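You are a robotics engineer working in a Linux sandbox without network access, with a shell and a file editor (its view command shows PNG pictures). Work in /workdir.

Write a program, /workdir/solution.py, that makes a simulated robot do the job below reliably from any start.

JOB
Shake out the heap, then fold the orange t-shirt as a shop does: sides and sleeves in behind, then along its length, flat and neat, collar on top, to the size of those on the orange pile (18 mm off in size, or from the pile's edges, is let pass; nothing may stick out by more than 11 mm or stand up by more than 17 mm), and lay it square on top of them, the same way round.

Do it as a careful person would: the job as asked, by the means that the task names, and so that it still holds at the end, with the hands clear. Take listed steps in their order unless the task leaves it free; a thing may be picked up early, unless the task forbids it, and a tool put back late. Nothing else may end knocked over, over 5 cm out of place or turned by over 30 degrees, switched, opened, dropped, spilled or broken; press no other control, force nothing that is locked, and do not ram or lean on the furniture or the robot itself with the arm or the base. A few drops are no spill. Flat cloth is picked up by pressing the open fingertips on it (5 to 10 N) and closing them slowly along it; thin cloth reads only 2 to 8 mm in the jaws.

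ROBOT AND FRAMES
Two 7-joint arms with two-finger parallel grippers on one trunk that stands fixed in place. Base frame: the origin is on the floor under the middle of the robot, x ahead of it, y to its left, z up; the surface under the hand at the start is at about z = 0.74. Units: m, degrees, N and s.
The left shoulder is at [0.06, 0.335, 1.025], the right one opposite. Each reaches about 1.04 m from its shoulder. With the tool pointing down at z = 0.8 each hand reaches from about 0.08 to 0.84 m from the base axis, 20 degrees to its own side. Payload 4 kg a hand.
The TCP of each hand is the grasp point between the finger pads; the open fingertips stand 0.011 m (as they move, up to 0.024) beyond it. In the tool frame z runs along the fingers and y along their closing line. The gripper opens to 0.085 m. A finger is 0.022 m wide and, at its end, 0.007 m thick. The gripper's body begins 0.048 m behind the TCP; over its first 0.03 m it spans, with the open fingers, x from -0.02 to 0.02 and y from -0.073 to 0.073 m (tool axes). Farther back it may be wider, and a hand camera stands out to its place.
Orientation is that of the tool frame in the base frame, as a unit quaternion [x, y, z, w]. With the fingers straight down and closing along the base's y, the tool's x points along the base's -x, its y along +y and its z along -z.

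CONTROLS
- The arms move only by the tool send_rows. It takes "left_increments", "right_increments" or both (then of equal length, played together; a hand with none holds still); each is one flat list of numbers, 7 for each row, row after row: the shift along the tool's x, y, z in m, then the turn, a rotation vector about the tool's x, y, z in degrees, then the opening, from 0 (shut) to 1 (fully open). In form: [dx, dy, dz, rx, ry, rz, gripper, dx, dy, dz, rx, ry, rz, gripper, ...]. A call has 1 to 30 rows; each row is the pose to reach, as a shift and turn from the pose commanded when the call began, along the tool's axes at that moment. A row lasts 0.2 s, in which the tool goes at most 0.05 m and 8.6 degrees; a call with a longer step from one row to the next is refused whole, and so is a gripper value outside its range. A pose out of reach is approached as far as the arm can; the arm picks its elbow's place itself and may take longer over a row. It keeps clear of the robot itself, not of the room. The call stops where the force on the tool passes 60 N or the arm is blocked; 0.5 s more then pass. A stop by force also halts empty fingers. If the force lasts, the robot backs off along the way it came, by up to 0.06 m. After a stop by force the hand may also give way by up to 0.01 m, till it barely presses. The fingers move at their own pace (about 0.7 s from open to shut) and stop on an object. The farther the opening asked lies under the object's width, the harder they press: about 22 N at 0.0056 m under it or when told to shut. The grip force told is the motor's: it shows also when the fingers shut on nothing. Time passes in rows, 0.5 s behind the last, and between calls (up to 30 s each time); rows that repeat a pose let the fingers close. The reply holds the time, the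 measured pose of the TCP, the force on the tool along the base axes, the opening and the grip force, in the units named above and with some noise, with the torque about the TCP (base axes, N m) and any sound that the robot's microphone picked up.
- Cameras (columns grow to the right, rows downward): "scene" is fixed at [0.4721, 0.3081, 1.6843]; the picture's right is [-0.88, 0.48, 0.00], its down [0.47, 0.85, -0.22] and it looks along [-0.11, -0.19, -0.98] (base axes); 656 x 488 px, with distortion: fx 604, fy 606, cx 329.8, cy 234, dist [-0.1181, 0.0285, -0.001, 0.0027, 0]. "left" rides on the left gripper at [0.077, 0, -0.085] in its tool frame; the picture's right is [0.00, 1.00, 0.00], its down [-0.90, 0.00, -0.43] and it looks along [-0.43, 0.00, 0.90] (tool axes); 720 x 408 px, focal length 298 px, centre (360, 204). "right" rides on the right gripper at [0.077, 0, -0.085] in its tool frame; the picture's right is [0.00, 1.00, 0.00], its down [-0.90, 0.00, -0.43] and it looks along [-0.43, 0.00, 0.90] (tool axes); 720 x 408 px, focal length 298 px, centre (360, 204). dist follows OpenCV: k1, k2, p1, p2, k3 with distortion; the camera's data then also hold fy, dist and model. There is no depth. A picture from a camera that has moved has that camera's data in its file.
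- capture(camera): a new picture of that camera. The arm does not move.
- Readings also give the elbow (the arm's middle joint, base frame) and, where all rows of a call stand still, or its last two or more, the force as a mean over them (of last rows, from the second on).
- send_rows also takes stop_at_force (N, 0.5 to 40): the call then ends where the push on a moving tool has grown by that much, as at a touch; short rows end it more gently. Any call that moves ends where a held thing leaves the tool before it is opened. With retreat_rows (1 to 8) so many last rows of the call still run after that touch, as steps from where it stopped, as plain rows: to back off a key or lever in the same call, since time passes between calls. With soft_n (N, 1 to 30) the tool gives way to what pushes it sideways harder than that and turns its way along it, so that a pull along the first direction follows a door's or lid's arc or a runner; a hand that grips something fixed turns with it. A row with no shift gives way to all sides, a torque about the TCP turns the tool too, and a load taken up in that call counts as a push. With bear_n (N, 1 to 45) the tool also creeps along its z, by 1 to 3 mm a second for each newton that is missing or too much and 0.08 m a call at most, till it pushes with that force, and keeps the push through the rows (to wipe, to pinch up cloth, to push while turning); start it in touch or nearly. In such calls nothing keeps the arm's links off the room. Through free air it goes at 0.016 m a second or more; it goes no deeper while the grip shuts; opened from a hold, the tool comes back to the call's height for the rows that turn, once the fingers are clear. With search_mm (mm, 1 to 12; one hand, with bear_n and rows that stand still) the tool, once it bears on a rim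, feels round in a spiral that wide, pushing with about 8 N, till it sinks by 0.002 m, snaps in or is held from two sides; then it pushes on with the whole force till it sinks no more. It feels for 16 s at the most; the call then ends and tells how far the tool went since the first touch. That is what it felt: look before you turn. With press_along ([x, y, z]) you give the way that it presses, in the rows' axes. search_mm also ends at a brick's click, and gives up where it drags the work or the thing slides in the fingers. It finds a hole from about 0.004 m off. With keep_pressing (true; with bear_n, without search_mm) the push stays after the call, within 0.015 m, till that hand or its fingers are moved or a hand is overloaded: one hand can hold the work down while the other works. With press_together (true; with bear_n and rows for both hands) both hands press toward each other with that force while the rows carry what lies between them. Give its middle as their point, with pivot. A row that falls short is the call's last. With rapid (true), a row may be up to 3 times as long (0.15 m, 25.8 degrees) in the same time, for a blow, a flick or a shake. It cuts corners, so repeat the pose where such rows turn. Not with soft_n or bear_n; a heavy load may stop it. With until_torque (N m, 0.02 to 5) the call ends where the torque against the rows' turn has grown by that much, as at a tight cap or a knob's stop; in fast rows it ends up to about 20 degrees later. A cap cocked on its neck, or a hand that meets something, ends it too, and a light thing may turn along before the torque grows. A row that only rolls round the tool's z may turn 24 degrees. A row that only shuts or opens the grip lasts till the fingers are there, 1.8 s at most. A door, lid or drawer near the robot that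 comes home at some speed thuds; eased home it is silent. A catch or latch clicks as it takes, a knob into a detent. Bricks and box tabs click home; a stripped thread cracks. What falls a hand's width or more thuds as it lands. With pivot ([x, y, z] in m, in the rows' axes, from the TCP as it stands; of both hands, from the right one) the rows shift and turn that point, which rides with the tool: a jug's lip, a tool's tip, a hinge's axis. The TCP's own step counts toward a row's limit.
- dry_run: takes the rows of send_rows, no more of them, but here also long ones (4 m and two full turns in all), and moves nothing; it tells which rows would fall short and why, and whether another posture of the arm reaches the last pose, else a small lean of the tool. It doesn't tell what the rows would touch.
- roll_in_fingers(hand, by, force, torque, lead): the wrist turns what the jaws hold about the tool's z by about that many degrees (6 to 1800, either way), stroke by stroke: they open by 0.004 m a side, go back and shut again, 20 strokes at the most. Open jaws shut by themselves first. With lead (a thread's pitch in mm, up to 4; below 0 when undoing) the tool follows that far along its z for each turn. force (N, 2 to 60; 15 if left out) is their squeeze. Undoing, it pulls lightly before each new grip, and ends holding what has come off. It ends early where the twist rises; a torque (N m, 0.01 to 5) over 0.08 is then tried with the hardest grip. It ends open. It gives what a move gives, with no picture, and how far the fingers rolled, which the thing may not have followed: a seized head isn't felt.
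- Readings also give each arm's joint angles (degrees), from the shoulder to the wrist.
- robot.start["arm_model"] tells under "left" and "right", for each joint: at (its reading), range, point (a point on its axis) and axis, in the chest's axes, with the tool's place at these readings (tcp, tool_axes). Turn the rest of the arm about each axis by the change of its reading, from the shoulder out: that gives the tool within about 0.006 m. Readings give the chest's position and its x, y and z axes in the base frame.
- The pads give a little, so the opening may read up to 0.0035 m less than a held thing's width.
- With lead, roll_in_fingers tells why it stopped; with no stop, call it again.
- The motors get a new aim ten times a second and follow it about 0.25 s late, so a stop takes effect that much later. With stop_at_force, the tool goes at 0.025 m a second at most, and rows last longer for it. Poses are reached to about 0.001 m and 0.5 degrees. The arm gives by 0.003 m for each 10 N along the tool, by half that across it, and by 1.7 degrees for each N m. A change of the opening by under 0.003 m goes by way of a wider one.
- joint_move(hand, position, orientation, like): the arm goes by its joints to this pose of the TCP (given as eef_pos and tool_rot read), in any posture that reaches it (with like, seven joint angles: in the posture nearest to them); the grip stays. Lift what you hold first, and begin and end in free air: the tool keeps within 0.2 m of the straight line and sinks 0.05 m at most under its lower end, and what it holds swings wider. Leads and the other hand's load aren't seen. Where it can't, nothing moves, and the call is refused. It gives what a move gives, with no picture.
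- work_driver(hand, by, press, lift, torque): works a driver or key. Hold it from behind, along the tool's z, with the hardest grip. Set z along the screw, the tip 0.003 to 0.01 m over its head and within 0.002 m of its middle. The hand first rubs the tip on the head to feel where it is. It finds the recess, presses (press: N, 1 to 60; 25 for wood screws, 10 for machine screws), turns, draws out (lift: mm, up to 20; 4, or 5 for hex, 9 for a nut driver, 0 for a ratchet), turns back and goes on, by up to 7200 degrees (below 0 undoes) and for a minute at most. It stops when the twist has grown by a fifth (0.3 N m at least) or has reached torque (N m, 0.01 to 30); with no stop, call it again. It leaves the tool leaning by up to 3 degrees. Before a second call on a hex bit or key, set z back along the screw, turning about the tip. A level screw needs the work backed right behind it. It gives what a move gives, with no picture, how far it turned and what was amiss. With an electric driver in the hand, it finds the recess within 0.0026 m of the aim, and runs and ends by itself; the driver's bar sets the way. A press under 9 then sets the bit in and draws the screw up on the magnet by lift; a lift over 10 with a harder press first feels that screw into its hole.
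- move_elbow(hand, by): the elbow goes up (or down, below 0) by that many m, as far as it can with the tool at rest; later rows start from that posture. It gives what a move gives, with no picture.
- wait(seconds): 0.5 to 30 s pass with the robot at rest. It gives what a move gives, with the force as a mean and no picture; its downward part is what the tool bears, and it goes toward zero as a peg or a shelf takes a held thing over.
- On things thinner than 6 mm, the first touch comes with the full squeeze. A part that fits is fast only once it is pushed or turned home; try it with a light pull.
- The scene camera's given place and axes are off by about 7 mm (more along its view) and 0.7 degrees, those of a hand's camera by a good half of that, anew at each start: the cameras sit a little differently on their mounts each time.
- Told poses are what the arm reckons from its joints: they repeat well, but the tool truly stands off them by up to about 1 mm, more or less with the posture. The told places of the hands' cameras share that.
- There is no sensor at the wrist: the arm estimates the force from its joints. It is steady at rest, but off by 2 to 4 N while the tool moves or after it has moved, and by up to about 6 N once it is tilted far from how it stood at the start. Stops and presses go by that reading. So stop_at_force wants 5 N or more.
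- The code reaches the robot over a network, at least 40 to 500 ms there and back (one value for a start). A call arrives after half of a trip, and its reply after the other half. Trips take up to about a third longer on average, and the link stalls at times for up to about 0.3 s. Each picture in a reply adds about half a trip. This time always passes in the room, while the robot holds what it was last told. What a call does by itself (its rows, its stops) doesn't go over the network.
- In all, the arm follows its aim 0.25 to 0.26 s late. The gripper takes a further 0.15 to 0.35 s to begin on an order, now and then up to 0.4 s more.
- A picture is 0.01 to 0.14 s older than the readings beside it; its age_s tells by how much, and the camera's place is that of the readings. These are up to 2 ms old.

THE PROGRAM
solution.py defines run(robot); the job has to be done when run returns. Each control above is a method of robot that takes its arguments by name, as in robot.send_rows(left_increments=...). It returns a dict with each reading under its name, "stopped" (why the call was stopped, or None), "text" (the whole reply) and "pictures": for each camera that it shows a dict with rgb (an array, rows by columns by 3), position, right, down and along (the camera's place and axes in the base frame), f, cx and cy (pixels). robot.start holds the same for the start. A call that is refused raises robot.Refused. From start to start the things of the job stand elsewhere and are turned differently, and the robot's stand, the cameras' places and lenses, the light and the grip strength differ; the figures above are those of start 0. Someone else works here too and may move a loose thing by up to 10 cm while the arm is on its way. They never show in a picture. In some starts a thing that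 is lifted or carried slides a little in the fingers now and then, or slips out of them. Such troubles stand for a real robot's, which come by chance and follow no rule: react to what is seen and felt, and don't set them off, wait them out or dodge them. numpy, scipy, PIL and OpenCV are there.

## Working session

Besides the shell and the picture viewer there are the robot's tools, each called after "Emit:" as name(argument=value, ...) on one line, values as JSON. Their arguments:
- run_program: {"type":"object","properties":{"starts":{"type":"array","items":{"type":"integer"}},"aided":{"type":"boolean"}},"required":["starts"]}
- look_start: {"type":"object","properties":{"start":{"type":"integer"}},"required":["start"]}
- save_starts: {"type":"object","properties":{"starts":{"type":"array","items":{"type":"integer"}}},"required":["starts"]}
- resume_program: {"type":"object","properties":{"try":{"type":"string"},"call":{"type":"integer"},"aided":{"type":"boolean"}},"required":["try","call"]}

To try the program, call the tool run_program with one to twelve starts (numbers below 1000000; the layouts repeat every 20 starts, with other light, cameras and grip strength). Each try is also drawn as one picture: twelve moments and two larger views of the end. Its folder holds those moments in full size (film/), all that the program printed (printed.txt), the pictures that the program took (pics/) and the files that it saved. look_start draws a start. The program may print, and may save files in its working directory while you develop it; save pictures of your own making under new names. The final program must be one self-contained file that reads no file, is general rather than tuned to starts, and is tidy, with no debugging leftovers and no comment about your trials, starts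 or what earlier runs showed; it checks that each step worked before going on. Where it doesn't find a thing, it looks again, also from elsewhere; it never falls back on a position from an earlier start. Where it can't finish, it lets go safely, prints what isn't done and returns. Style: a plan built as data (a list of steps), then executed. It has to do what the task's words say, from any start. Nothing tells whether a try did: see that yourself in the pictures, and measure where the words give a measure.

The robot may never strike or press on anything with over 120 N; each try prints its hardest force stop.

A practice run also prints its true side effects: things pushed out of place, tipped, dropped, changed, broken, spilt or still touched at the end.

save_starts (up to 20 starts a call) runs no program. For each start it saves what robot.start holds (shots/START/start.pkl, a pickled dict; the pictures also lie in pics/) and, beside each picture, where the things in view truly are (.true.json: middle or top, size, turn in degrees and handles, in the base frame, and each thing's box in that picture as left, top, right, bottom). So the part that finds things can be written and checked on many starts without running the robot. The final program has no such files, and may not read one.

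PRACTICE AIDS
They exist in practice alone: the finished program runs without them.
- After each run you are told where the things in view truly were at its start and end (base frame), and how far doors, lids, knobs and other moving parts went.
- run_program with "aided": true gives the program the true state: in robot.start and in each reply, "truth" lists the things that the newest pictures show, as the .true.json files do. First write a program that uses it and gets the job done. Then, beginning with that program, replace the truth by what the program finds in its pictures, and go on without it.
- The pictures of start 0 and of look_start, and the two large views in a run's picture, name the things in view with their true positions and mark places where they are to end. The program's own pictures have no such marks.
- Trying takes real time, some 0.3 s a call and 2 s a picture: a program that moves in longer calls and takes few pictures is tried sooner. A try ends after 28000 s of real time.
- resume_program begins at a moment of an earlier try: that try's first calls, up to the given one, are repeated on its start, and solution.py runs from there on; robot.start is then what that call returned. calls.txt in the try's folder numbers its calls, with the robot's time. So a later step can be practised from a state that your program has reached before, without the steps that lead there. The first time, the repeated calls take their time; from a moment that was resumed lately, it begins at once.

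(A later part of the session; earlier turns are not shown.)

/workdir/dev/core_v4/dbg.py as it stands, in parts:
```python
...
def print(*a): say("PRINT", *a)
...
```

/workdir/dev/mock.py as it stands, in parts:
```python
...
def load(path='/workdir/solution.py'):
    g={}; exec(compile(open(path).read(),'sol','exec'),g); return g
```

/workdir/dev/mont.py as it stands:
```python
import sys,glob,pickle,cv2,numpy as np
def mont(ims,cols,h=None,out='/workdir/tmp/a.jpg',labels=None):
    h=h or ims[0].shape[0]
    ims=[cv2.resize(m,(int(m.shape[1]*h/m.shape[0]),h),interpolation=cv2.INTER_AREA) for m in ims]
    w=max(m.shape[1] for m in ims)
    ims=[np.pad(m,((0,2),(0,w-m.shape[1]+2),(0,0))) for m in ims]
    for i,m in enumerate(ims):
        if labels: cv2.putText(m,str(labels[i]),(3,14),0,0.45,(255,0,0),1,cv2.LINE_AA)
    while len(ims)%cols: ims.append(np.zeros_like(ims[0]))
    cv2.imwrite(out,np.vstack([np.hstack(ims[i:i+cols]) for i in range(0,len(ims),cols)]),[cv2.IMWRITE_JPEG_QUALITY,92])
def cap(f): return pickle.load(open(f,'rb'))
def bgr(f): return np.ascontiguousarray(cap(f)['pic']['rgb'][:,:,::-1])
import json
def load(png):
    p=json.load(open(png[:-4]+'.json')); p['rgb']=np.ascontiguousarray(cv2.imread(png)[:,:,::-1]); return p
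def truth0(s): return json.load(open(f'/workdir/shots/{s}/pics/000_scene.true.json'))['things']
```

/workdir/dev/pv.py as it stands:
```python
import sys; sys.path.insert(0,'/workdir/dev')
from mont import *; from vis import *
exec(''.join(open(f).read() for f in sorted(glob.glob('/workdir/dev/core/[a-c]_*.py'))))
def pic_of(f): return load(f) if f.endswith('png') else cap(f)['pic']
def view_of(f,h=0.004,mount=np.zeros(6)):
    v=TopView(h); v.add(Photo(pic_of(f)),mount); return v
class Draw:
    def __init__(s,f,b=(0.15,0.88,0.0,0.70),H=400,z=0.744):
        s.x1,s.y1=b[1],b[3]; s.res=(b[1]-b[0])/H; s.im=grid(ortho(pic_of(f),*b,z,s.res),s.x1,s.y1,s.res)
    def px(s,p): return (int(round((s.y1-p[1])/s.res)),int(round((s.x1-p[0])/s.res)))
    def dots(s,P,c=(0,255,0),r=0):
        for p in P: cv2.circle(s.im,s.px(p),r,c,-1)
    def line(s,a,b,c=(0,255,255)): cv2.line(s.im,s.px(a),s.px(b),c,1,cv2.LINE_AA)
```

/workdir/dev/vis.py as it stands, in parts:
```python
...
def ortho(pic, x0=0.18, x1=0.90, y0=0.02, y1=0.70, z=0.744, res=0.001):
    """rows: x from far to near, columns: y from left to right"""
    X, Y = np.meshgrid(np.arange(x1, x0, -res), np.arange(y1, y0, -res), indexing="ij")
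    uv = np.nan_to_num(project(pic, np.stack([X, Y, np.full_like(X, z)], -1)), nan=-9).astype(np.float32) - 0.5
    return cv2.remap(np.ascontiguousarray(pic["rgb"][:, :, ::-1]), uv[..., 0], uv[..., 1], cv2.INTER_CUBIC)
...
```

Emit:
run_program(starts=[100,103,104,105,108,109,112,115,118,114,113,101])

```text
start 100: the program ran to its end; ended at 467 s after 206 calls; force stops 0; side effects: none; picture: runs/055_start100/film.png
truly, at the start (base frame, m): orange t-shirt middle [0.486, 0.308, 0.776], its own corners (two of the hem, then the upper outer ends) [[0.559, 0.304, 0.743], [0.474, 0.287, 0.76], [0.47, 0.409, 0.741], [0.54, 0.231, 0.741]], the middle of its top edge [0.393, 0.356, 0.742], 17% lying open; folded orange t-shirt middle [0.448, -0.059, 0.771], turned -80.0 degrees; folded orange t-shirt middle [0.459, -0.047, 0.75], turned -82.0 degrees
truly, at the end (base frame, m): orange t-shirt middle [0.433, -0.067, 0.793], its own corners (two of the hem, then the upper outer ends) [[0.57, 0.024, 0.788], [0.567, -0.119, 0.796], [0.383, -0.081, 0.792], [0.375, -0.059, 0.793]], the middle of its top edge [0.547, -0.055, 0.788], 31% lying open; folded orange t-shirt middle [0.446, -0.059, 0.771], turned -80.0 degrees; folded orange t-shirt middle [0.459, -0.047, 0.75], turned -82.0 degrees; shirt tub middle [0.689, -0.362, 0.775], turned -1.0 degrees
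The shirt lies folded on the pile.

start 103: the program ran to its end; ended at 314 s after 154 calls; force stops 0; side effects: none; picture: runs/055_start103/film.png
truly, at the start (base frame, m): orange t-shirt middle [0.444, 0.322, 0.776], its own corners (two of the hem, then the upper outer ends) [[0.371, 0.326, 0.743], [0.456, 0.344, 0.76], [0.459, 0.221, 0.741], [0.39, 0.399, 0.741]], the middle of its top edge [0.537, 0.274, 0.742], 17% lying open; folded orange t-shirt middle [0.393, -0.039, 0.771], turned -99.0 degrees; folded orange t-shirt middle [0.402, -0.044, 0.75], turned -102.0 degrees
truly, at the end (base frame, m): orange t-shirt middle [0.373, -0.039, 0.793], its own corners (two of the hem, then the upper outer ends) [[0.506, -0.027, 0.8], [0.483, -0.113, 0.791], [0.379, -0.015, 0.802], [0.318, -0.02, 0.794]], the middle of its top edge [0.487, -0.054, 0.79], 29% lying open; folded orange t-shirt middle [0.39, -0.038, 0.771], turned -100.0 degrees; shirt tub middle [0.64, -0.355, 0.775], turned 0.0 degrees; folded orange t-shirt middle [0.402, -0.043, 0.75], turned -102.0 degrees
The shirt lies folded on the pile.

start 104: the program ran to its end; ended at 324 s after 151 calls; force stops 0; side effects: none; picture: runs/055_start104/film.png
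truly, at the start (base frame, m): orange t-shirt middle [0.444, 0.322, 0.776], its own corners (two of the hem, then the upper outer ends) [[0.371, 0.326, 0.743], [0.456, 0.343, 0.76], [0.46, 0.221, 0.741], [0.39, 0.399, 0.741]], the middle of its top edge [0.537, 0.274, 0.742], 17% lying open; folded orange t-shirt middle [0.399, -0.079, 0.771], turned -98.0 degrees; folded orange t-shirt middle [0.408, -0.083, 0.75], turned -100.0 degrees; pink wiping cloth middle [0.576, 0.758, 0.766], its own corners [[0.61, 0.67, 0.754], [0.599, 0.741, 0.745], [0.541, 0.881, 0.786], [0.614, 0.699, 0.777]], 24% lying open; grey school sock middle [0.396, 0.814, 0.748], its own corners (two of the hem, then the upper outer ends) [[0.431, 0.955, 0.749], [0.33, 0.82, 0.749], [0.406, 0.662, 0.75], [0.455, 0.69, 0.751]], the middle of its top edge [0.401, 0.842, 0.745], 100% lying open
truly, at the end (base frame, m): orange t-shirt middle [0.381, -0.076, 0.792], its own corners (two of the hem, then the upper outer ends) [[0.522, -0.044, 0.794], [0.486, -0.158, 0.792], [0.358, -0.071, 0.791], [0.336, -0.091, 0.787]], the middle of its top edge [0.501, -0.073, 0.788], 30% lying open; folded orange t-shirt middle [0.399, -0.08, 0.771], turned -97.0 degrees; shirt tub middle [0.631, -0.357, 0.775], turned -1.0 degrees; folded orange t-shirt middle [0.408, -0.083, 0.75], turned -100.0 degrees
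The shirt lies folded on the pile.

start 105: the program ran to its end; ended at 1142 s after 504 calls; force stops 0; side effects: none; picture: runs/055_start105/film.png
truly, at the start (base frame, m): orange t-shirt middle [0.444, 0.322, 0.776], its own corners (two of the hem, then the upper outer ends) [[0.371, 0.326, 0.743], [0.456, 0.344, 0.76], [0.459, 0.221, 0.741], [0.39, 0.399, 0.741]], the middle of its top edge [0.537, 0.274, 0.742], 17% lying open; folded orange t-shirt middle [0.434, -0.054, 0.771], turned -90.0 degrees; folded orange t-shirt middle [0.443, -0.051, 0.75], turned -92.0 degrees
truly, at the end (base frame, m): orange t-shirt middle [0.417, -0.058, 0.792], its own corners (two of the hem, then the upper outer ends) [[0.552, -0.002, 0.789], [0.547, -0.112, 0.794], [0.401, -0.026, 0.797], [0.372, -0.079, 0.786]], the middle of its top edge [0.534, -0.068, 0.788], 30% lying open; shirt tub middle [0.623, -0.359, 0.775], turned 2.0 degrees
Not right yet: fold the shirt along its length.
Not right yet: fold the shirt along its length.
The shirt lies folded on the pile.

start 108: the program ran to its end; ended at 296 s after 147 calls; force stops 0; side effects: none; picture: runs/055_start108/film.png
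truly, at the start (base frame, m): orange t-shirt middle [0.444, 0.322, 0.776], its own corners (two of the hem, then the upper outer ends) [[0.371, 0.326, 0.743], [0.456, 0.344, 0.76], [0.459, 0.221, 0.741], [0.39, 0.399, 0.741]], the middle of its top edge [0.537, 0.274, 0.742], 17% lying open; folded orange t-shirt middle [0.435, -0.053, 0.771], turned -96.0 degrees; folded orange t-shirt middle [0.444, -0.056, 0.75], turned -99.0 degrees; pink wiping cloth middle [0.575, 0.759, 0.766], its own corners [[0.61, 0.67, 0.754], [0.599, 0.741, 0.745], [0.541, 0.881, 0.786], [0.613, 0.7, 0.777]], 24% lying open; grey school sock middle [0.396, 0.814, 0.748], its own corners (two of the hem, then the upper outer ends) [[0.43, 0.956, 0.749], [0.33, 0.82, 0.749], [0.406, 0.662, 0.75], [0.455, 0.69, 0.751]], the middle of its top edge [0.4, 0.842, 0.745], 100% lying open
truly, at the end (base frame, m): orange t-shirt middle [0.421, -0.054, 0.793], its own corners (two of the hem, then the upper outer ends) [[0.569, -0.011, 0.789], [0.532, -0.133, 0.79], [0.429, -0.026, 0.794], [0.382, -0.068, 0.792]], the middle of its top edge [0.537, -0.056, 0.788], 29% lying open; shirt tub middle [0.59, -0.361, 0.775], turned -2.0 degrees; folded orange t-shirt middle [0.43, -0.052, 0.771], turned -98.0 degrees; folded orange t-shirt middle [0.443, -0.056, 0.75], turned -99.0 degrees
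The shirt lies folded on the pile.

start 109: the program ran to its end; ended at 471 s after 200 calls; force stops 0; side effects: none; picture: runs/055_start109/film.png
truly, at the start (base frame, m): orange t-shirt middle [0.436, 0.308, 0.776], its own corners (two of the hem, then the upper outer ends) [[0.509, 0.304, 0.743], [0.424, 0.287, 0.76], [0.42, 0.409, 0.741], [0.49, 0.231, 0.741]], the middle of its top edge [0.343, 0.356, 0.742], 17% lying open; pink wiping cloth middle [0.576, 0.758, 0.766], its own corners [[0.61, 0.67, 0.754], [0.599, 0.741, 0.745], [0.541, 0.881, 0.786], [0.614, 0.699, 0.777]], 24% lying open; folded orange t-shirt middle [0.399, -0.085, 0.771], turned -84.0 degrees; folded orange t-shirt middle [0.411, -0.076, 0.75], turned -87.0 degrees; grey school sock middle [0.396, 0.814, 0.748], its own corners (two of the hem, then the upper outer ends) [[0.431, 0.955, 0.749], [0.33, 0.82, 0.749], [0.406, 0.662, 0.75], [0.455, 0.69, 0.751]], the middle of its top edge [0.401, 0.842, 0.745], 100% lying open; sock tray middle [0.35, 0.813, 0.746], turned -90.0 degrees; washing tray middle [0.595, 0.813, 0.757], turned -90.0 degrees; grey school sock middle [0.312, 0.814, 0.748], its own corners (two of the hem, then the upper outer ends) [[0.347, 0.955, 0.749], [0.246, 0.82, 0.749], [0.322, 0.662, 0.75], [0.371, 0.69, 0.751]], the middle of its top edge [0.317, 0.842, 0.745], 100% lying open; blue wiping cloth middle [0.595, 0.9, 0.762], its own corners [[0.639, 0.883, 0.745], [0.583, 0.809, 0.746], [0.58, 0.938, 0.775], [0.653, 0.986, 0.757]], 24% lying open
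truly, at the end (base frame, m): orange t-shirt middle [0.379, -0.084, 0.793], its own corners (two of the hem, then the upper outer ends) [[0.507, -0.024, 0.798], [0.511, -0.117, 0.796], [0.363, -0.045, 0.795], [0.352, -0.107, 0.789]], the middle of its top edge [0.494, -0.075, 0.788], 30% lying open; shirt tub middle [0.627, -0.362, 0.775], turned -1.0 degrees; folded orange t-shirt middle [0.411, -0.076, 0.75], turned -87.0 degrees
The shirt lies folded on the pile.

start 112: the program ran to its end; ended at 417 s after 183 calls; force stops 0; side effects: none; picture: runs/055_start112/film.png
truly, at the start (base frame, m): orange t-shirt middle [0.444, 0.322, 0.776], its own corners (two of the hem, then the upper outer ends) [[0.371, 0.326, 0.743], [0.456, 0.344, 0.76], [0.459, 0.221, 0.741], [0.39, 0.399, 0.741]], the middle of its top edge [0.537, 0.274, 0.742], 17% lying open; folded orange t-shirt middle [0.414, -0.053, 0.771], turned -63.0 degrees; folded orange t-shirt middle [0.42, -0.045, 0.75], turned -65.0 degrees
truly, at the end (base frame, m): orange t-shirt middle [0.398, -0.062, 0.793], its own corners (two of the hem, then the upper outer ends) [[0.495, 0.062, 0.786], [0.523, -0.057, 0.789], [0.378, -0.116, 0.797], [0.382, -0.1, 0.806]], the middle of its top edge [0.487, 0.007, 0.787], 29% lying open; folded orange t-shirt middle [0.411, -0.054, 0.771], turned -64.0 degrees; shirt tub middle [0.64, -0.355, 0.775], turned 0.0 degrees; folded orange t-shirt middle [0.42, -0.045, 0.75], turned -66.0 degrees
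The shirt lies folded on the pile.

start 115: the program ran to its end; ended at 473 s after 210 calls; force stops 0; side effects: none; picture: runs/055_start115/film.png
truly, at the start (base frame, m): orange t-shirt middle [0.436, 0.308, 0.776], its own corners (two of the hem, then the upper outer ends) [[0.509, 0.304, 0.743], [0.424, 0.287, 0.76], [0.42, 0.409, 0.741], [0.49, 0.231, 0.741]], the middle of its top edge [0.343, 0.356, 0.742], 17% lying open; folded orange t-shirt middle [0.394, -0.072, 0.771], turned -79.0 degrees; folded orange t-shirt middle [0.405, -0.059, 0.75], turned -82.0 degrees; pink wiping cloth middle [0.575, 0.759, 0.766], its own corners [[0.61, 0.67, 0.754], [0.599, 0.741, 0.745], [0.541, 0.881, 0.786], [0.613, 0.7, 0.777]], 24% lying open; grey school sock middle [0.396, 0.814, 0.748], its own corners (two of the hem, then the upper outer ends) [[0.43, 0.956, 0.749], [0.33, 0.82, 0.749], [0.406, 0.662, 0.75], [0.455, 0.69, 0.751]], the middle of its top edge [0.4, 0.842, 0.745], 100% lying open; sock tray middle [0.35, 0.813, 0.746], turned -90.0 degrees; grey school sock middle [0.312, 0.814, 0.748], its own corners (two of the hem, then the upper outer ends) [[0.347, 0.956, 0.749], [0.246, 0.82, 0.749], [0.322, 0.662, 0.75], [0.371, 0.69, 0.751]], the middle of its top edge [0.316, 0.842, 0.745], 100% lying open
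truly, at the end (base frame, m): orange t-shirt middle [0.377, -0.078, 0.794], its own corners (two of the hem, then the upper outer ends) [[0.494, -0.012, 0.799], [0.516, -0.111, 0.793], [0.321, -0.104, 0.791], [0.339, -0.073, 0.8]], the middle of its top edge [0.489, -0.068, 0.787], 30% lying open; folded orange t-shirt middle [0.394, -0.072, 0.771], turned -79.0 degrees; shirt tub middle [0.612, -0.364, 0.775], turned 1.0 degrees; folded orange t-shirt middle [0.405, -0.059, 0.75], turned -82.0 degrees
The shirt lies folded on the pile.

start 118: the program ran to its end; ended at 332 s after 148 calls; force stops 0; side effects: none; picture: runs/055_start118/film.png
truly, at the start (base frame, m): orange t-shirt middle [0.444, 0.322, 0.776], its own corners (two of the hem, then the upper outer ends) [[0.371, 0.326, 0.743], [0.456, 0.343, 0.76], [0.46, 0.221, 0.741], [0.39, 0.399, 0.741]], the middle of its top edge [0.537, 0.274, 0.742], 17% lying open; folded orange t-shirt middle [0.402, -0.089, 0.771], turned -81.0 degrees; folded orange t-shirt middle [0.413, -0.078, 0.75], turned -84.0 degrees; pink wiping cloth middle [0.576, 0.758, 0.766], its own corners [[0.61, 0.67, 0.754], [0.599, 0.741, 0.745], [0.541, 0.881, 0.786], [0.614, 0.699, 0.777]], 24% lying open; grey school sock middle [0.396, 0.814, 0.748], its own corners (two of the hem, then the upper outer ends) [[0.431, 0.955, 0.749], [0.33, 0.82, 0.749], [0.406, 0.662, 0.75], [0.455, 0.69, 0.751]], the middle of its top edge [0.401, 0.842, 0.745], 100% lying open; sock tray middle [0.35, 0.813, 0.746], turned -90.0 degrees; grey school sock middle [0.312, 0.814, 0.748], its own corners (two of the hem, then the upper outer ends) [[0.347, 0.955, 0.749], [0.246, 0.82, 0.749], [0.322, 0.662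, 0.75], [0.371, 0.69, 0.751]], the middle of its top edge [0.317, 0.842, 0.745], 100% lying open; washing tray middle [0.595, 0.813, 0.757], turned -90.0 degrees
truly, at the end (base frame, m): orange t-shirt middle [0.384, -0.096, 0.794], its own corners (two of the hem, then the upper outer ends) [[0.507, -0.025, 0.792], [0.517, -0.124, 0.793], [0.323, -0.123, 0.795], [0.325, -0.058, 0.787]], the middle of its top edge [0.495, -0.088, 0.787], 30% lying open; shirt tub middle [0.638, -0.357, 0.775], turned -2.0 degrees
The shirt lies folded on the pile.

start 114: the program ran to its end; ended at 492 s after 199 calls; force stops 0; side effects: none; picture: runs/055_start114/film.png
truly, at the start (base frame, m): orange t-shirt middle [0.536, 0.258, 0.776], its own corners (two of the hem, then the upper outer ends) [[0.609, 0.254, 0.743], [0.524, 0.237, 0.76], [0.52, 0.359, 0.741], [0.59, 0.181, 0.741]], the middle of its top edge [0.443, 0.306, 0.742], 17% lying open; grey school sock middle [0.496, 0.764, 0.748], its own corners (two of the hem, then the upper outer ends) [[0.53, 0.906, 0.749], [0.43, 0.77, 0.749], [0.506, 0.612, 0.75], [0.555, 0.64, 0.751]], the middle of its top edge [0.5, 0.792, 0.745], 100% lying open; grey school sock middle [0.412, 0.764, 0.748], its own corners (two of the hem, then the upper outer ends) [[0.447, 0.906, 0.749], [0.346, 0.77, 0.749], [0.422, 0.612, 0.75], [0.471, 0.64, 0.751]], the middle of its top edge [0.416, 0.792, 0.745], 100% lying open; sock tray middle [0.45, 0.763, 0.746], turned -90.0 degrees; folded orange t-shirt middle [0.543, -0.087, 0.771], turned -84.0 degrees; pink wiping cloth middle [0.676, 0.709, 0.766], its own corners [[0.71, 0.62, 0.754], [0.699, 0.691, 0.745], [0.641, 0.831, 0.786],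 [0.713, 0.65, 0.777]], 24% lying open; folded orange t-shirt middle [0.555, -0.078, 0.75], turned -86.0 degrees; washing tray middle [0.695, 0.763, 0.757], turned -90.0 degrees; blue wiping cloth middle [0.695, 0.85, 0.762], its own corners [[0.738, 0.833, 0.745], [0.682, 0.76, 0.746], [0.68, 0.888, 0.775], [0.753, 0.937, 0.757]], 24% lying open
truly, at the end (base frame, m): orange t-shirt middle [0.527, -0.089, 0.793], its own corners (two of the hem, then the upper outer ends) [[0.661, -0.017, 0.791], [0.664, -0.126, 0.798], [0.521, -0.049, 0.792], [0.482, -0.108, 0.787]], the middle of its top edge [0.638, -0.084, 0.788], 30% lying open; folded orange t-shirt middle [0.543, -0.087, 0.771], turned -84.0 degrees; folded orange t-shirt middle [0.555, -0.078, 0.75], turned -86.0 degrees; shirt tub middle [0.749, -0.408, 0.775], turned -1.0 degrees
The shirt lies folded on the pile.

start 113: the program ran to its end; ended at 329 s after 158 calls; force stops 0; side effects: none; picture: runs/055_start113/film.png
truly, at the start (base frame, m): orange t-shirt middle [0.494, 0.322, 0.776], its own corners (two of the hem, then the upper outer ends) [[0.421, 0.326, 0.743], [0.506, 0.343, 0.76], [0.51, 0.221, 0.741], [0.44, 0.399, 0.741]], the middle of its top edge [0.587, 0.274, 0.742], 17% lying open; folded orange t-shirt middle [0.463, -0.072, 0.771], turned -73.0 degrees; folded orange t-shirt middle [0.473, -0.059, 0.75], turned -76.0 degrees; grey school sock middle [0.362, 0.814, 0.748], its own corners (two of the hem, then the upper outer ends) [[0.397, 0.955, 0.749], [0.296, 0.82, 0.749], [0.372, 0.662, 0.75], [0.421, 0.69, 0.751]], the middle of its top edge [0.367, 0.842, 0.745], 100% lying open; grey school sock middle [0.446, 0.814, 0.748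], its own corners (two of the hem, then the upper outer ends) [[0.481, 0.955, 0.749], [0.38, 0.82, 0.749], [0.456, 0.662, 0.75], [0.505, 0.69, 0.751]], the middle of its top edge [0.451, 0.842, 0.745], 100% lying open; sock tray middle [0.4, 0.813, 0.746], turned -90.0 degrees; pink wiping cloth middle [0.626, 0.758, 0.766], its own corners [[0.66, 0.67, 0.754], [0.649, 0.741, 0.745], [0.591, 0.881, 0.786], [0.664, 0.699, 0.777]], 24% lying open
truly, at the end (base frame, m): orange t-shirt middle [0.445, -0.075, 0.792], its own corners (two of the hem, then the upper outer ends) [[0.564, 0.021, 0.787], [0.591, -0.107, 0.798], [0.429, -0.054, 0.793], [0.402, -0.098, 0.786]], the middle of its top edge [0.55, -0.032, 0.787], 31% lying open; folded orange t-shirt middle [0.473, -0.059, 0.75], turned -76.0 degrees; shirt tub middle [0.665, -0.358, 0.775], turned 2.0 degrees
The shirt lies folded on the pile.

start 101: the program ran to its end; ended at 2435 s after 1089 calls; force stops 0; side effects: sock tray was pushed out of place; school sock was pushed out of place; school sock was pushed out of place; sock tray was dropped, not set down; picture: runs/055_start101/film.png
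truly, at the start (base frame, m): orange t-shirt middle [0.444, 0.322, 0.776], its own corners (two of the hem, then the upper outer ends) [[0.371, 0.326, 0.743], [0.456, 0.344, 0.76], [0.459, 0.221, 0.741], [0.39, 0.399, 0.741]], the middle of its top edge [0.537, 0.274, 0.742], 17% lying open; folded orange t-shirt middle [0.396, -0.075, 0.771], turned -79.0 degrees; folded orange t-shirt middle [0.407, -0.063, 0.75], turned -81.0 degrees; pink wiping cloth middle [0.575, 0.759, 0.766], its own corners [[0.61, 0.67, 0.754], [0.599, 0.741, 0.745], [0.541, 0.881, 0.786], [0.613, 0.7, 0.777]], 24% lying open; grey school sock middle [0.396, 0.814, 0.748], its own corners (two of the hem, then the upper outer ends) [[0.43, 0.956, 0.749], [0.33, 0.82, 0.749], [0.406, 0.662, 0.75], [0.455, 0.69, 0.751]], the middle of its top edge [0.4, 0.842, 0.745], 100% lying open; washing tray middle [0.595, 0.813, 0.757], turned -90.0 degrees; sock tray middle [0.35, 0.813, 0.746], turned -90.0 degrees; grey school sock middle [0.312, 0.814, 0.748], its own corners (two of the hem, then the upper outer ends) [[0.347, 0.956, 0.749], [0.246, 0.82, 0.749], [0.322, 0.662, 0.75], [0.371, 0.69, 0.751]], the middle of its top edge [0.316, 0.842, 0.745], 100% lying open; blue wiping cloth middle [0.595, 0.9, 0.762], its own corners [[0.638, 0.883, 0.745], [0.582, 0.81, 0.746], [0.58, 0.938, 0.775], [0.653, 0.987, 0.757]], 24% lying open
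truly, at the end (base frame, m): orange t-shirt middle [0.513, 0.396, 0.746], its own corners (two of the hem, then the upper outer ends) [[0.769, 0.545, 0.743], [0.766, 0.332, 0.765], [0.374, 0.347, 0.754], [0.375, 0.51, 0.747]], the middle of its top edge [0.299, 0.369, 0.742], 70% lying open; shirt tub middle [0.619, -0.356, 0.775], turned 1.0 degrees; folded orange t-shirt middle [0.392, -0.076, 0.771], turned -79.0 degrees; folded orange t-shirt middle [0.407, -0.063, 0.75], turned -81.0 degrees
Not right yet: shake out the heap.
Not right yet: fold the shirt along its length.
Not right yet: lay it on the pile.
take_stock: the cloth is not in sight.
take_stock: the cloth is not in sight.
is_behind_pile: the shirt is not in sight.
is_neat: the shirt is not in sight.
lies_straight: the shirt is not in sight.
is_strip: the shirt is not in sight.
lies_aslant: the shirt is not in sight.
is_half_folded: the shirt is not in sight.
has_right_sleeve_out: the shirt is not in sight.
is_face_down: the shirt is not in sight.
is_flat: the shirt is not in sight.
is_spread: the shirt is not in sight.
lay_flat: the left hand has no cloth in it.
Not right yet: lay the shirt flat.
shake_out: the left hand has no cloth in it.
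Not right yet: shake out the heap.
Not right yet: smooth out the left sleeve.
Not right yet: fold the shirt along its length.
shake_out: the right hand has no cloth in it.
Not right yet: shake out the heap.
Not right yet: fold in the right side and sleeve.
Not done: fold in the right side and sleeve; smooth out the left sleeve; fold in the left side and sleeve; slide the shirt alongside the pile; fold the shirt along its length; slide it in line with the pile; lay it on the pile
```

```bash
cd /workdir/dev; cp ../solution.py sol_055.py; ls ../runs/055_start101 ../runs/055_start101/film; ls ../runs/055_start101/pics | wc -l; cat ../runs/055_start101/printed.txt | head -3; grep -n "def " vis.py mont.py
```

```text
../runs/055_start101:
calls.txt
film
film.png
pics
printed.txt
solution.py

../runs/055_start101/film:
00_0s.png
01_51s.png
02_111s.png
03_229s.png
04_360s.png
05_557s.png
06_765s.png
07_950s.png
08_1176s.png
09_1610s.png
10_1990s.png
11_2435s.png
420
Not right yet: shake out the heap.
Not right yet: fold the shirt along its length.
Not right yet: lay it on the pile.
vis.py:2:def project(pic, pts):
vis.py:9:def ortho(pic, x0=0.18, x1=0.90, y0=0.02, y1=0.70, z=0.744, res=0.001):
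vis.py:14:def grid(im, x1=0.90, y1=0.70, res=0.001, step=0.1):
vis.py:22:def marks(im, truth, x1=0.90, y1=0.70, res=0.001):
mont.py:2:def mont(ims,cols,h=None,out='/workdir/tmp/a.jpg',labels=None):
mont.py:11:def cap(f): return pickle.load(open(f,'rb'))
mont.py:12:def bgr(f): return np.ascontiguousarray(cap(f)['pic']['rgb'][:,:,::-1])
mont.py:14:def load(png):
mont.py:16:def truth0(s): return json.load(open(f'/workdir/shots/{s}/pics/000_scene.true.json'))['things']
```

View /workdir/runs/055_start101/film.png

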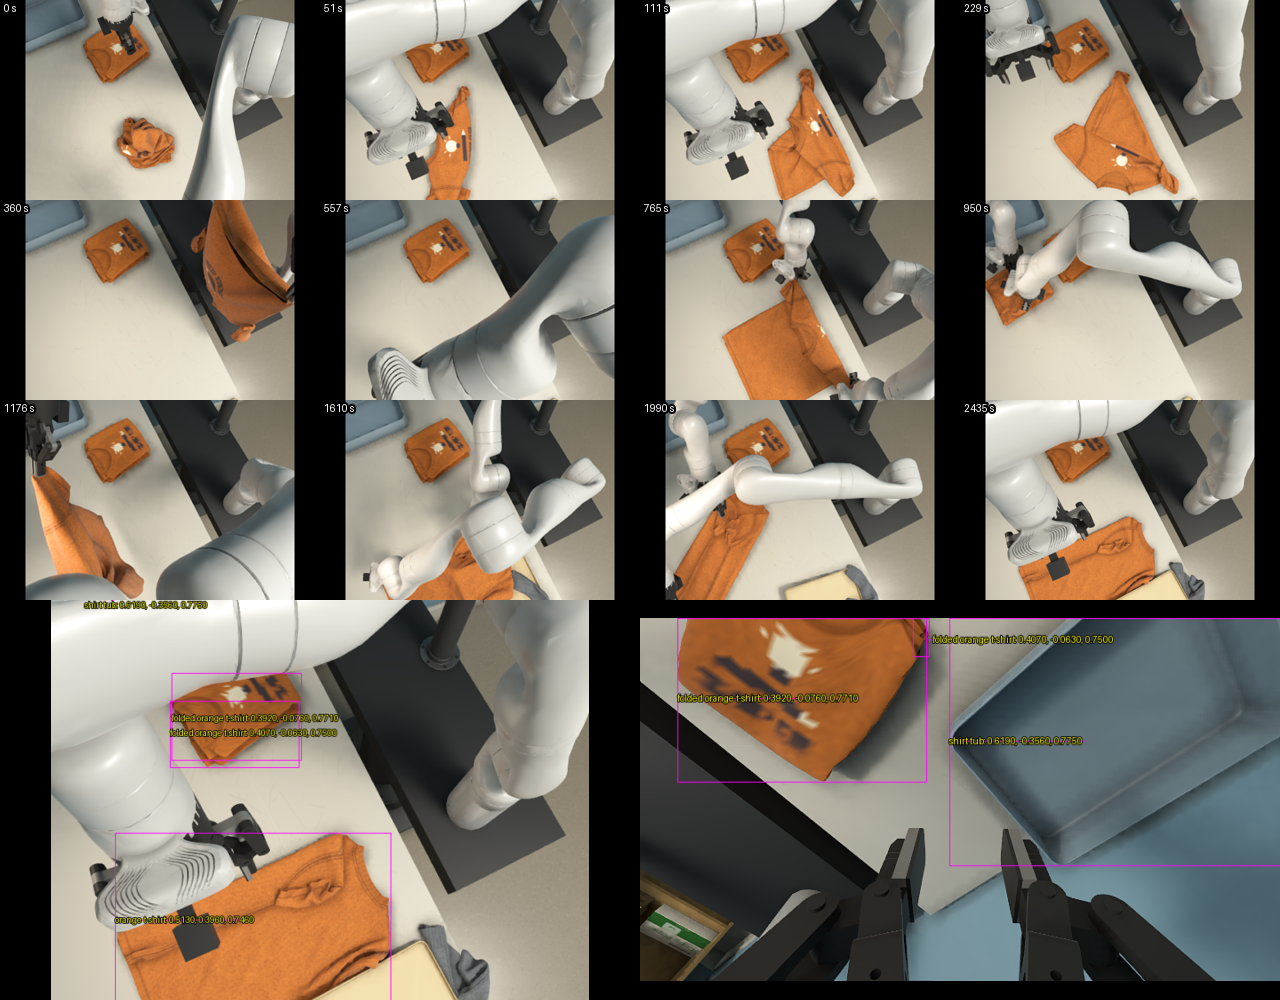

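```bash
cd /workdir/dev; cat > sp.py <<'E'
"""sp.py run start [from to]: first picture after each manipulation, from pics/ (unaided runs)"""
exec(open('/workdir/dev/pv.py').read())
import argparse
ap=argparse.ArgumentParser(); ap.add_argument('run'); ap.add_argument('starts'); ap.add_argument('-r',default='0,9999'); ap.add_argument('-c',type=int,default=12); ap.add_argument('-H',type=int,default=130); ap.add_argument('-b',default='0.15,0.92,-0.05,0.75'); ap.add_argument('-g',type=float,default=9); ap.add_argument('-z',type=float,default=.744)
a=ap.parse_args(); lo,hi=map(int,a.r.split(',')); ims=[];lab=[]
for s in a.starts.split(','):
    d=f'/workdir/runs/{a.run}_start{s}'; T={int(l.split()[0]):float(l.split()[1]) for l in open(d+'/calls.txt')}; last=-99
    for f in sorted(glob.glob(d+'/pics/*_left.png'),key=lambda f:int(f.split('/')[-1].split('_')[0]))[1:]:
        n=int(f.split('/')[-1].split('_')[0]); t=T[n]
        if t-last>a.g and lo<=n<=hi:
            b=tuple(map(float,a.b.split(','))); ims.append(ortho(load(f),*b,a.z,(b[1]-b[0])/a.H)); lab.append(f'#{n} {t:.0f}')
        last=t
mont(ims,min(a.c,len(ims)),None,labels=lab); print(len(ims))
E
python3 sp.py 055 101 -r 0,680 -c 12 -H 135
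```

```text
Traceback (most recent call last):
  File "/workdir/dev/sp.py", line 9, in <module>
    n=int(f.split('/')[-1].split('_')[0]); t=T[n]
                                             ~^^^
KeyError: 1090
```

View /workdir/tmp/a.jpg

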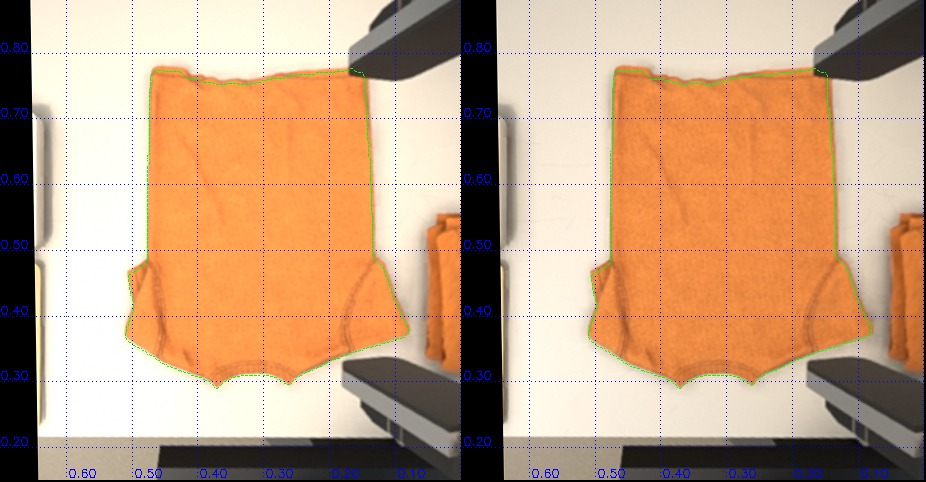

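```bash
cd /workdir/dev; sed -i 's/t=T\[n\]$/t=T.get(n,0)/' sp.py; python3 sp.py 055 101 -r 0,720 -c 12 -H 135
```

```text
65
```

View /workdir/tmp/a.jpg

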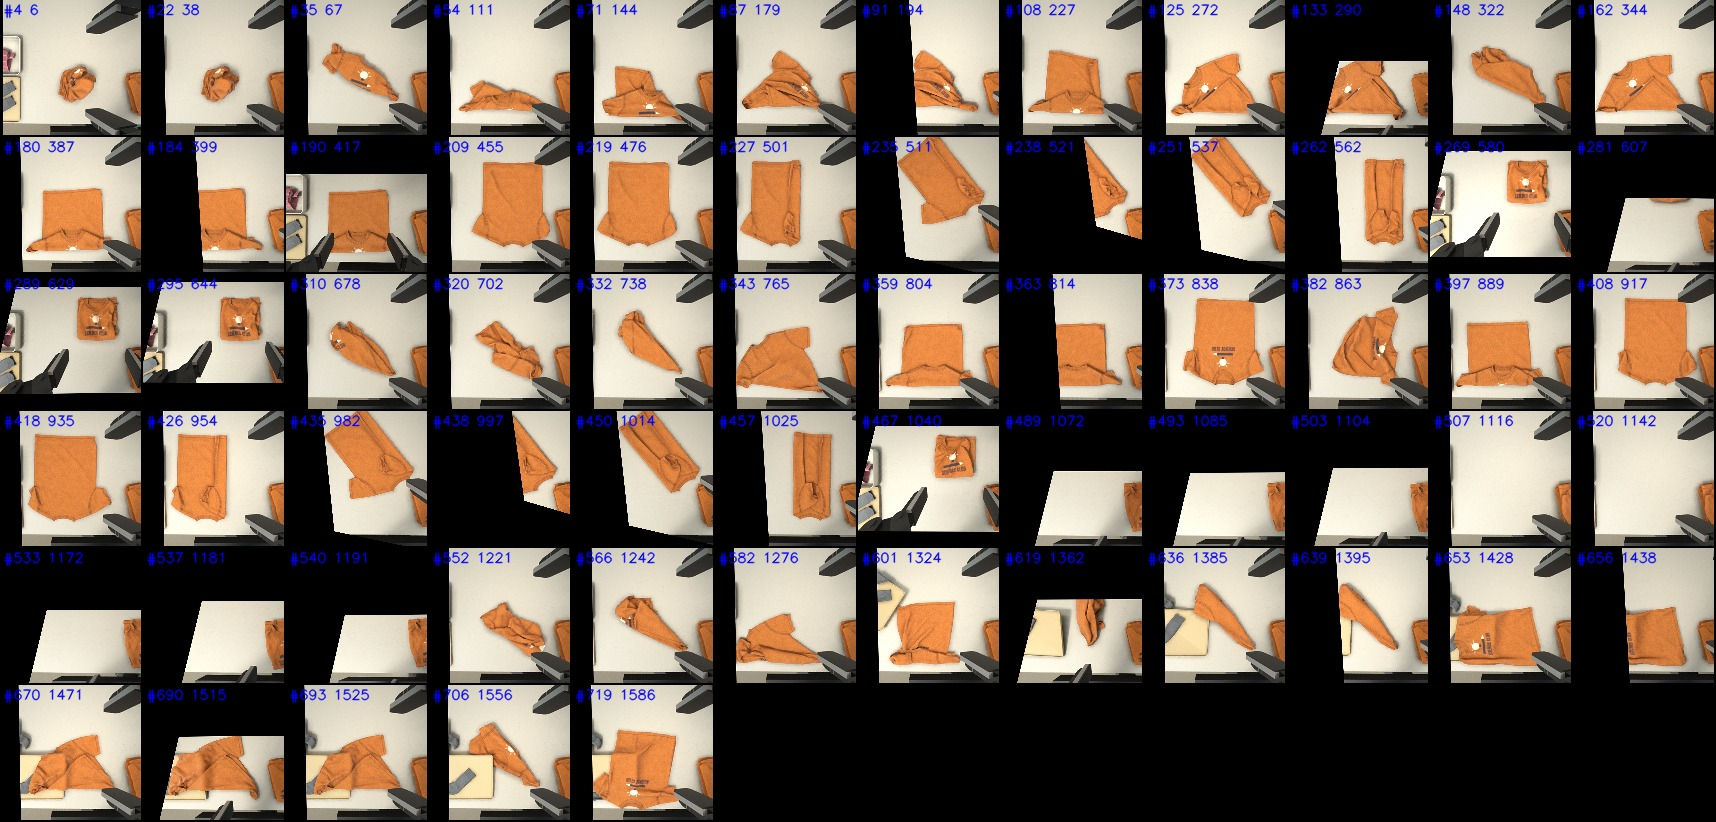

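```bash
cd /workdir/dev; cat > /tmp/t.py <<'E'
exec(open('/workdir/dev/pv.py').read())
d='/workdir/runs/055_start101/pics/'
ns=sorted(int(f.split('/')[-1].split('_')[0]) for f in glob.glob(d+'*_left.png')); print([n for n in ns if 560<n<610])
ims=[];lab=[]
for n in [n for n in ns if 580<n<602][:5]:
    D=Draw(d+f'{n:03d}_left.png',b=(0.15,0.7,0.05,0.8),H=300); ims.append(D.im); lab.append(str(n))
mont(ims,3,None,labels=lab)
E
python3 /tmp/t.py; sed -n 578,602p ../runs/055_start101/calls.txt | tr '\n' ';'
```

```text
[566, 569, 582, 584, 587, 601]
578 1267.9 s move_elbow;579 1269.5 s send_rows;580 1269.6 s capture;581 1270.6 s move_elbow;582 1276.2 s send_rows;583 1279.5 s send_rows;584 1283.2 s send_rows;585 1286.0 s move_elbow;586 1288.4 s send_rows;587 1289.1 s send_rows;588 1291.1 s send_rows;589 1296.3 s send_rows;590 1299.2 s send_rows;591 1301.4 s move_elbow;592 1305.6 s send_rows;593 1305.7 s capture;594 1306.7 s move_elbow;595 1309.0 s send_rows;596 1309.1 s capture;597 1310.1 s move_elbow;598 1314.5 s send_rows;599 1317.8 s send_rows;600 1321.9 s send_rows;601 1324.3 s move_elbow;602 1327.2 s send_rows;
```

View /workdir/tmp/a.jpg

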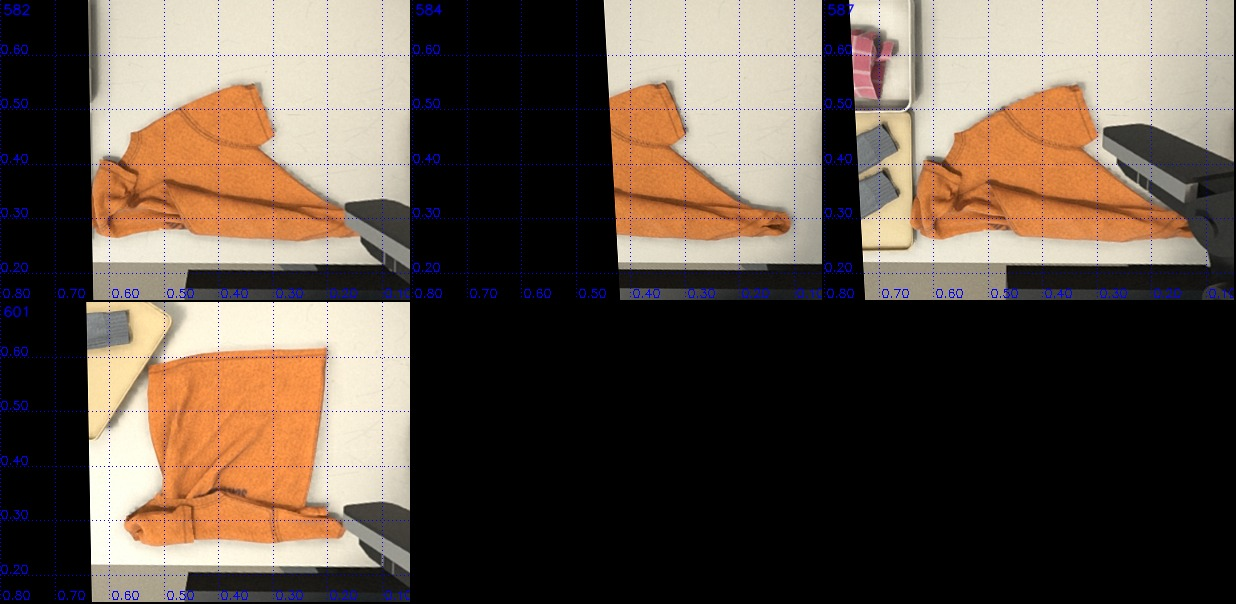

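```bash
cd /workdir/dev; cat > /tmp/t.py <<'E'
exec(open('/workdir/dev/pv.py').read())
d='/workdir/runs/055_start101/pics/'
ims=[];lab=[]
for n,b in ((209,(0.25,0.62,0.02,0.62)),(219,(0.25,0.62,0.08,0.68)),(227,(0.25,0.62,0.08,0.68)),(262,(0.25,0.62,-0.05,0.55)),(408,(0.25,0.62,0.02,0.62)),(418,(0.25,0.62,0.08,0.68)),(426,(0.25,0.62,0.08,0.68)),(457,(0.25,0.62,-0.05,0.55))):
    ims.append(ortho(load(d+f'{n:03d}_left.png'),*b,.744,.0014)); lab.append(str(n))
mont(ims,4,None,labels=lab)
E
python3 /tmp/t.py; cp ../tmp/a.jpg ../tmp/b.jpg;  python3 sp.py 055 105 -c 12 -H 135
```

```text
41
```

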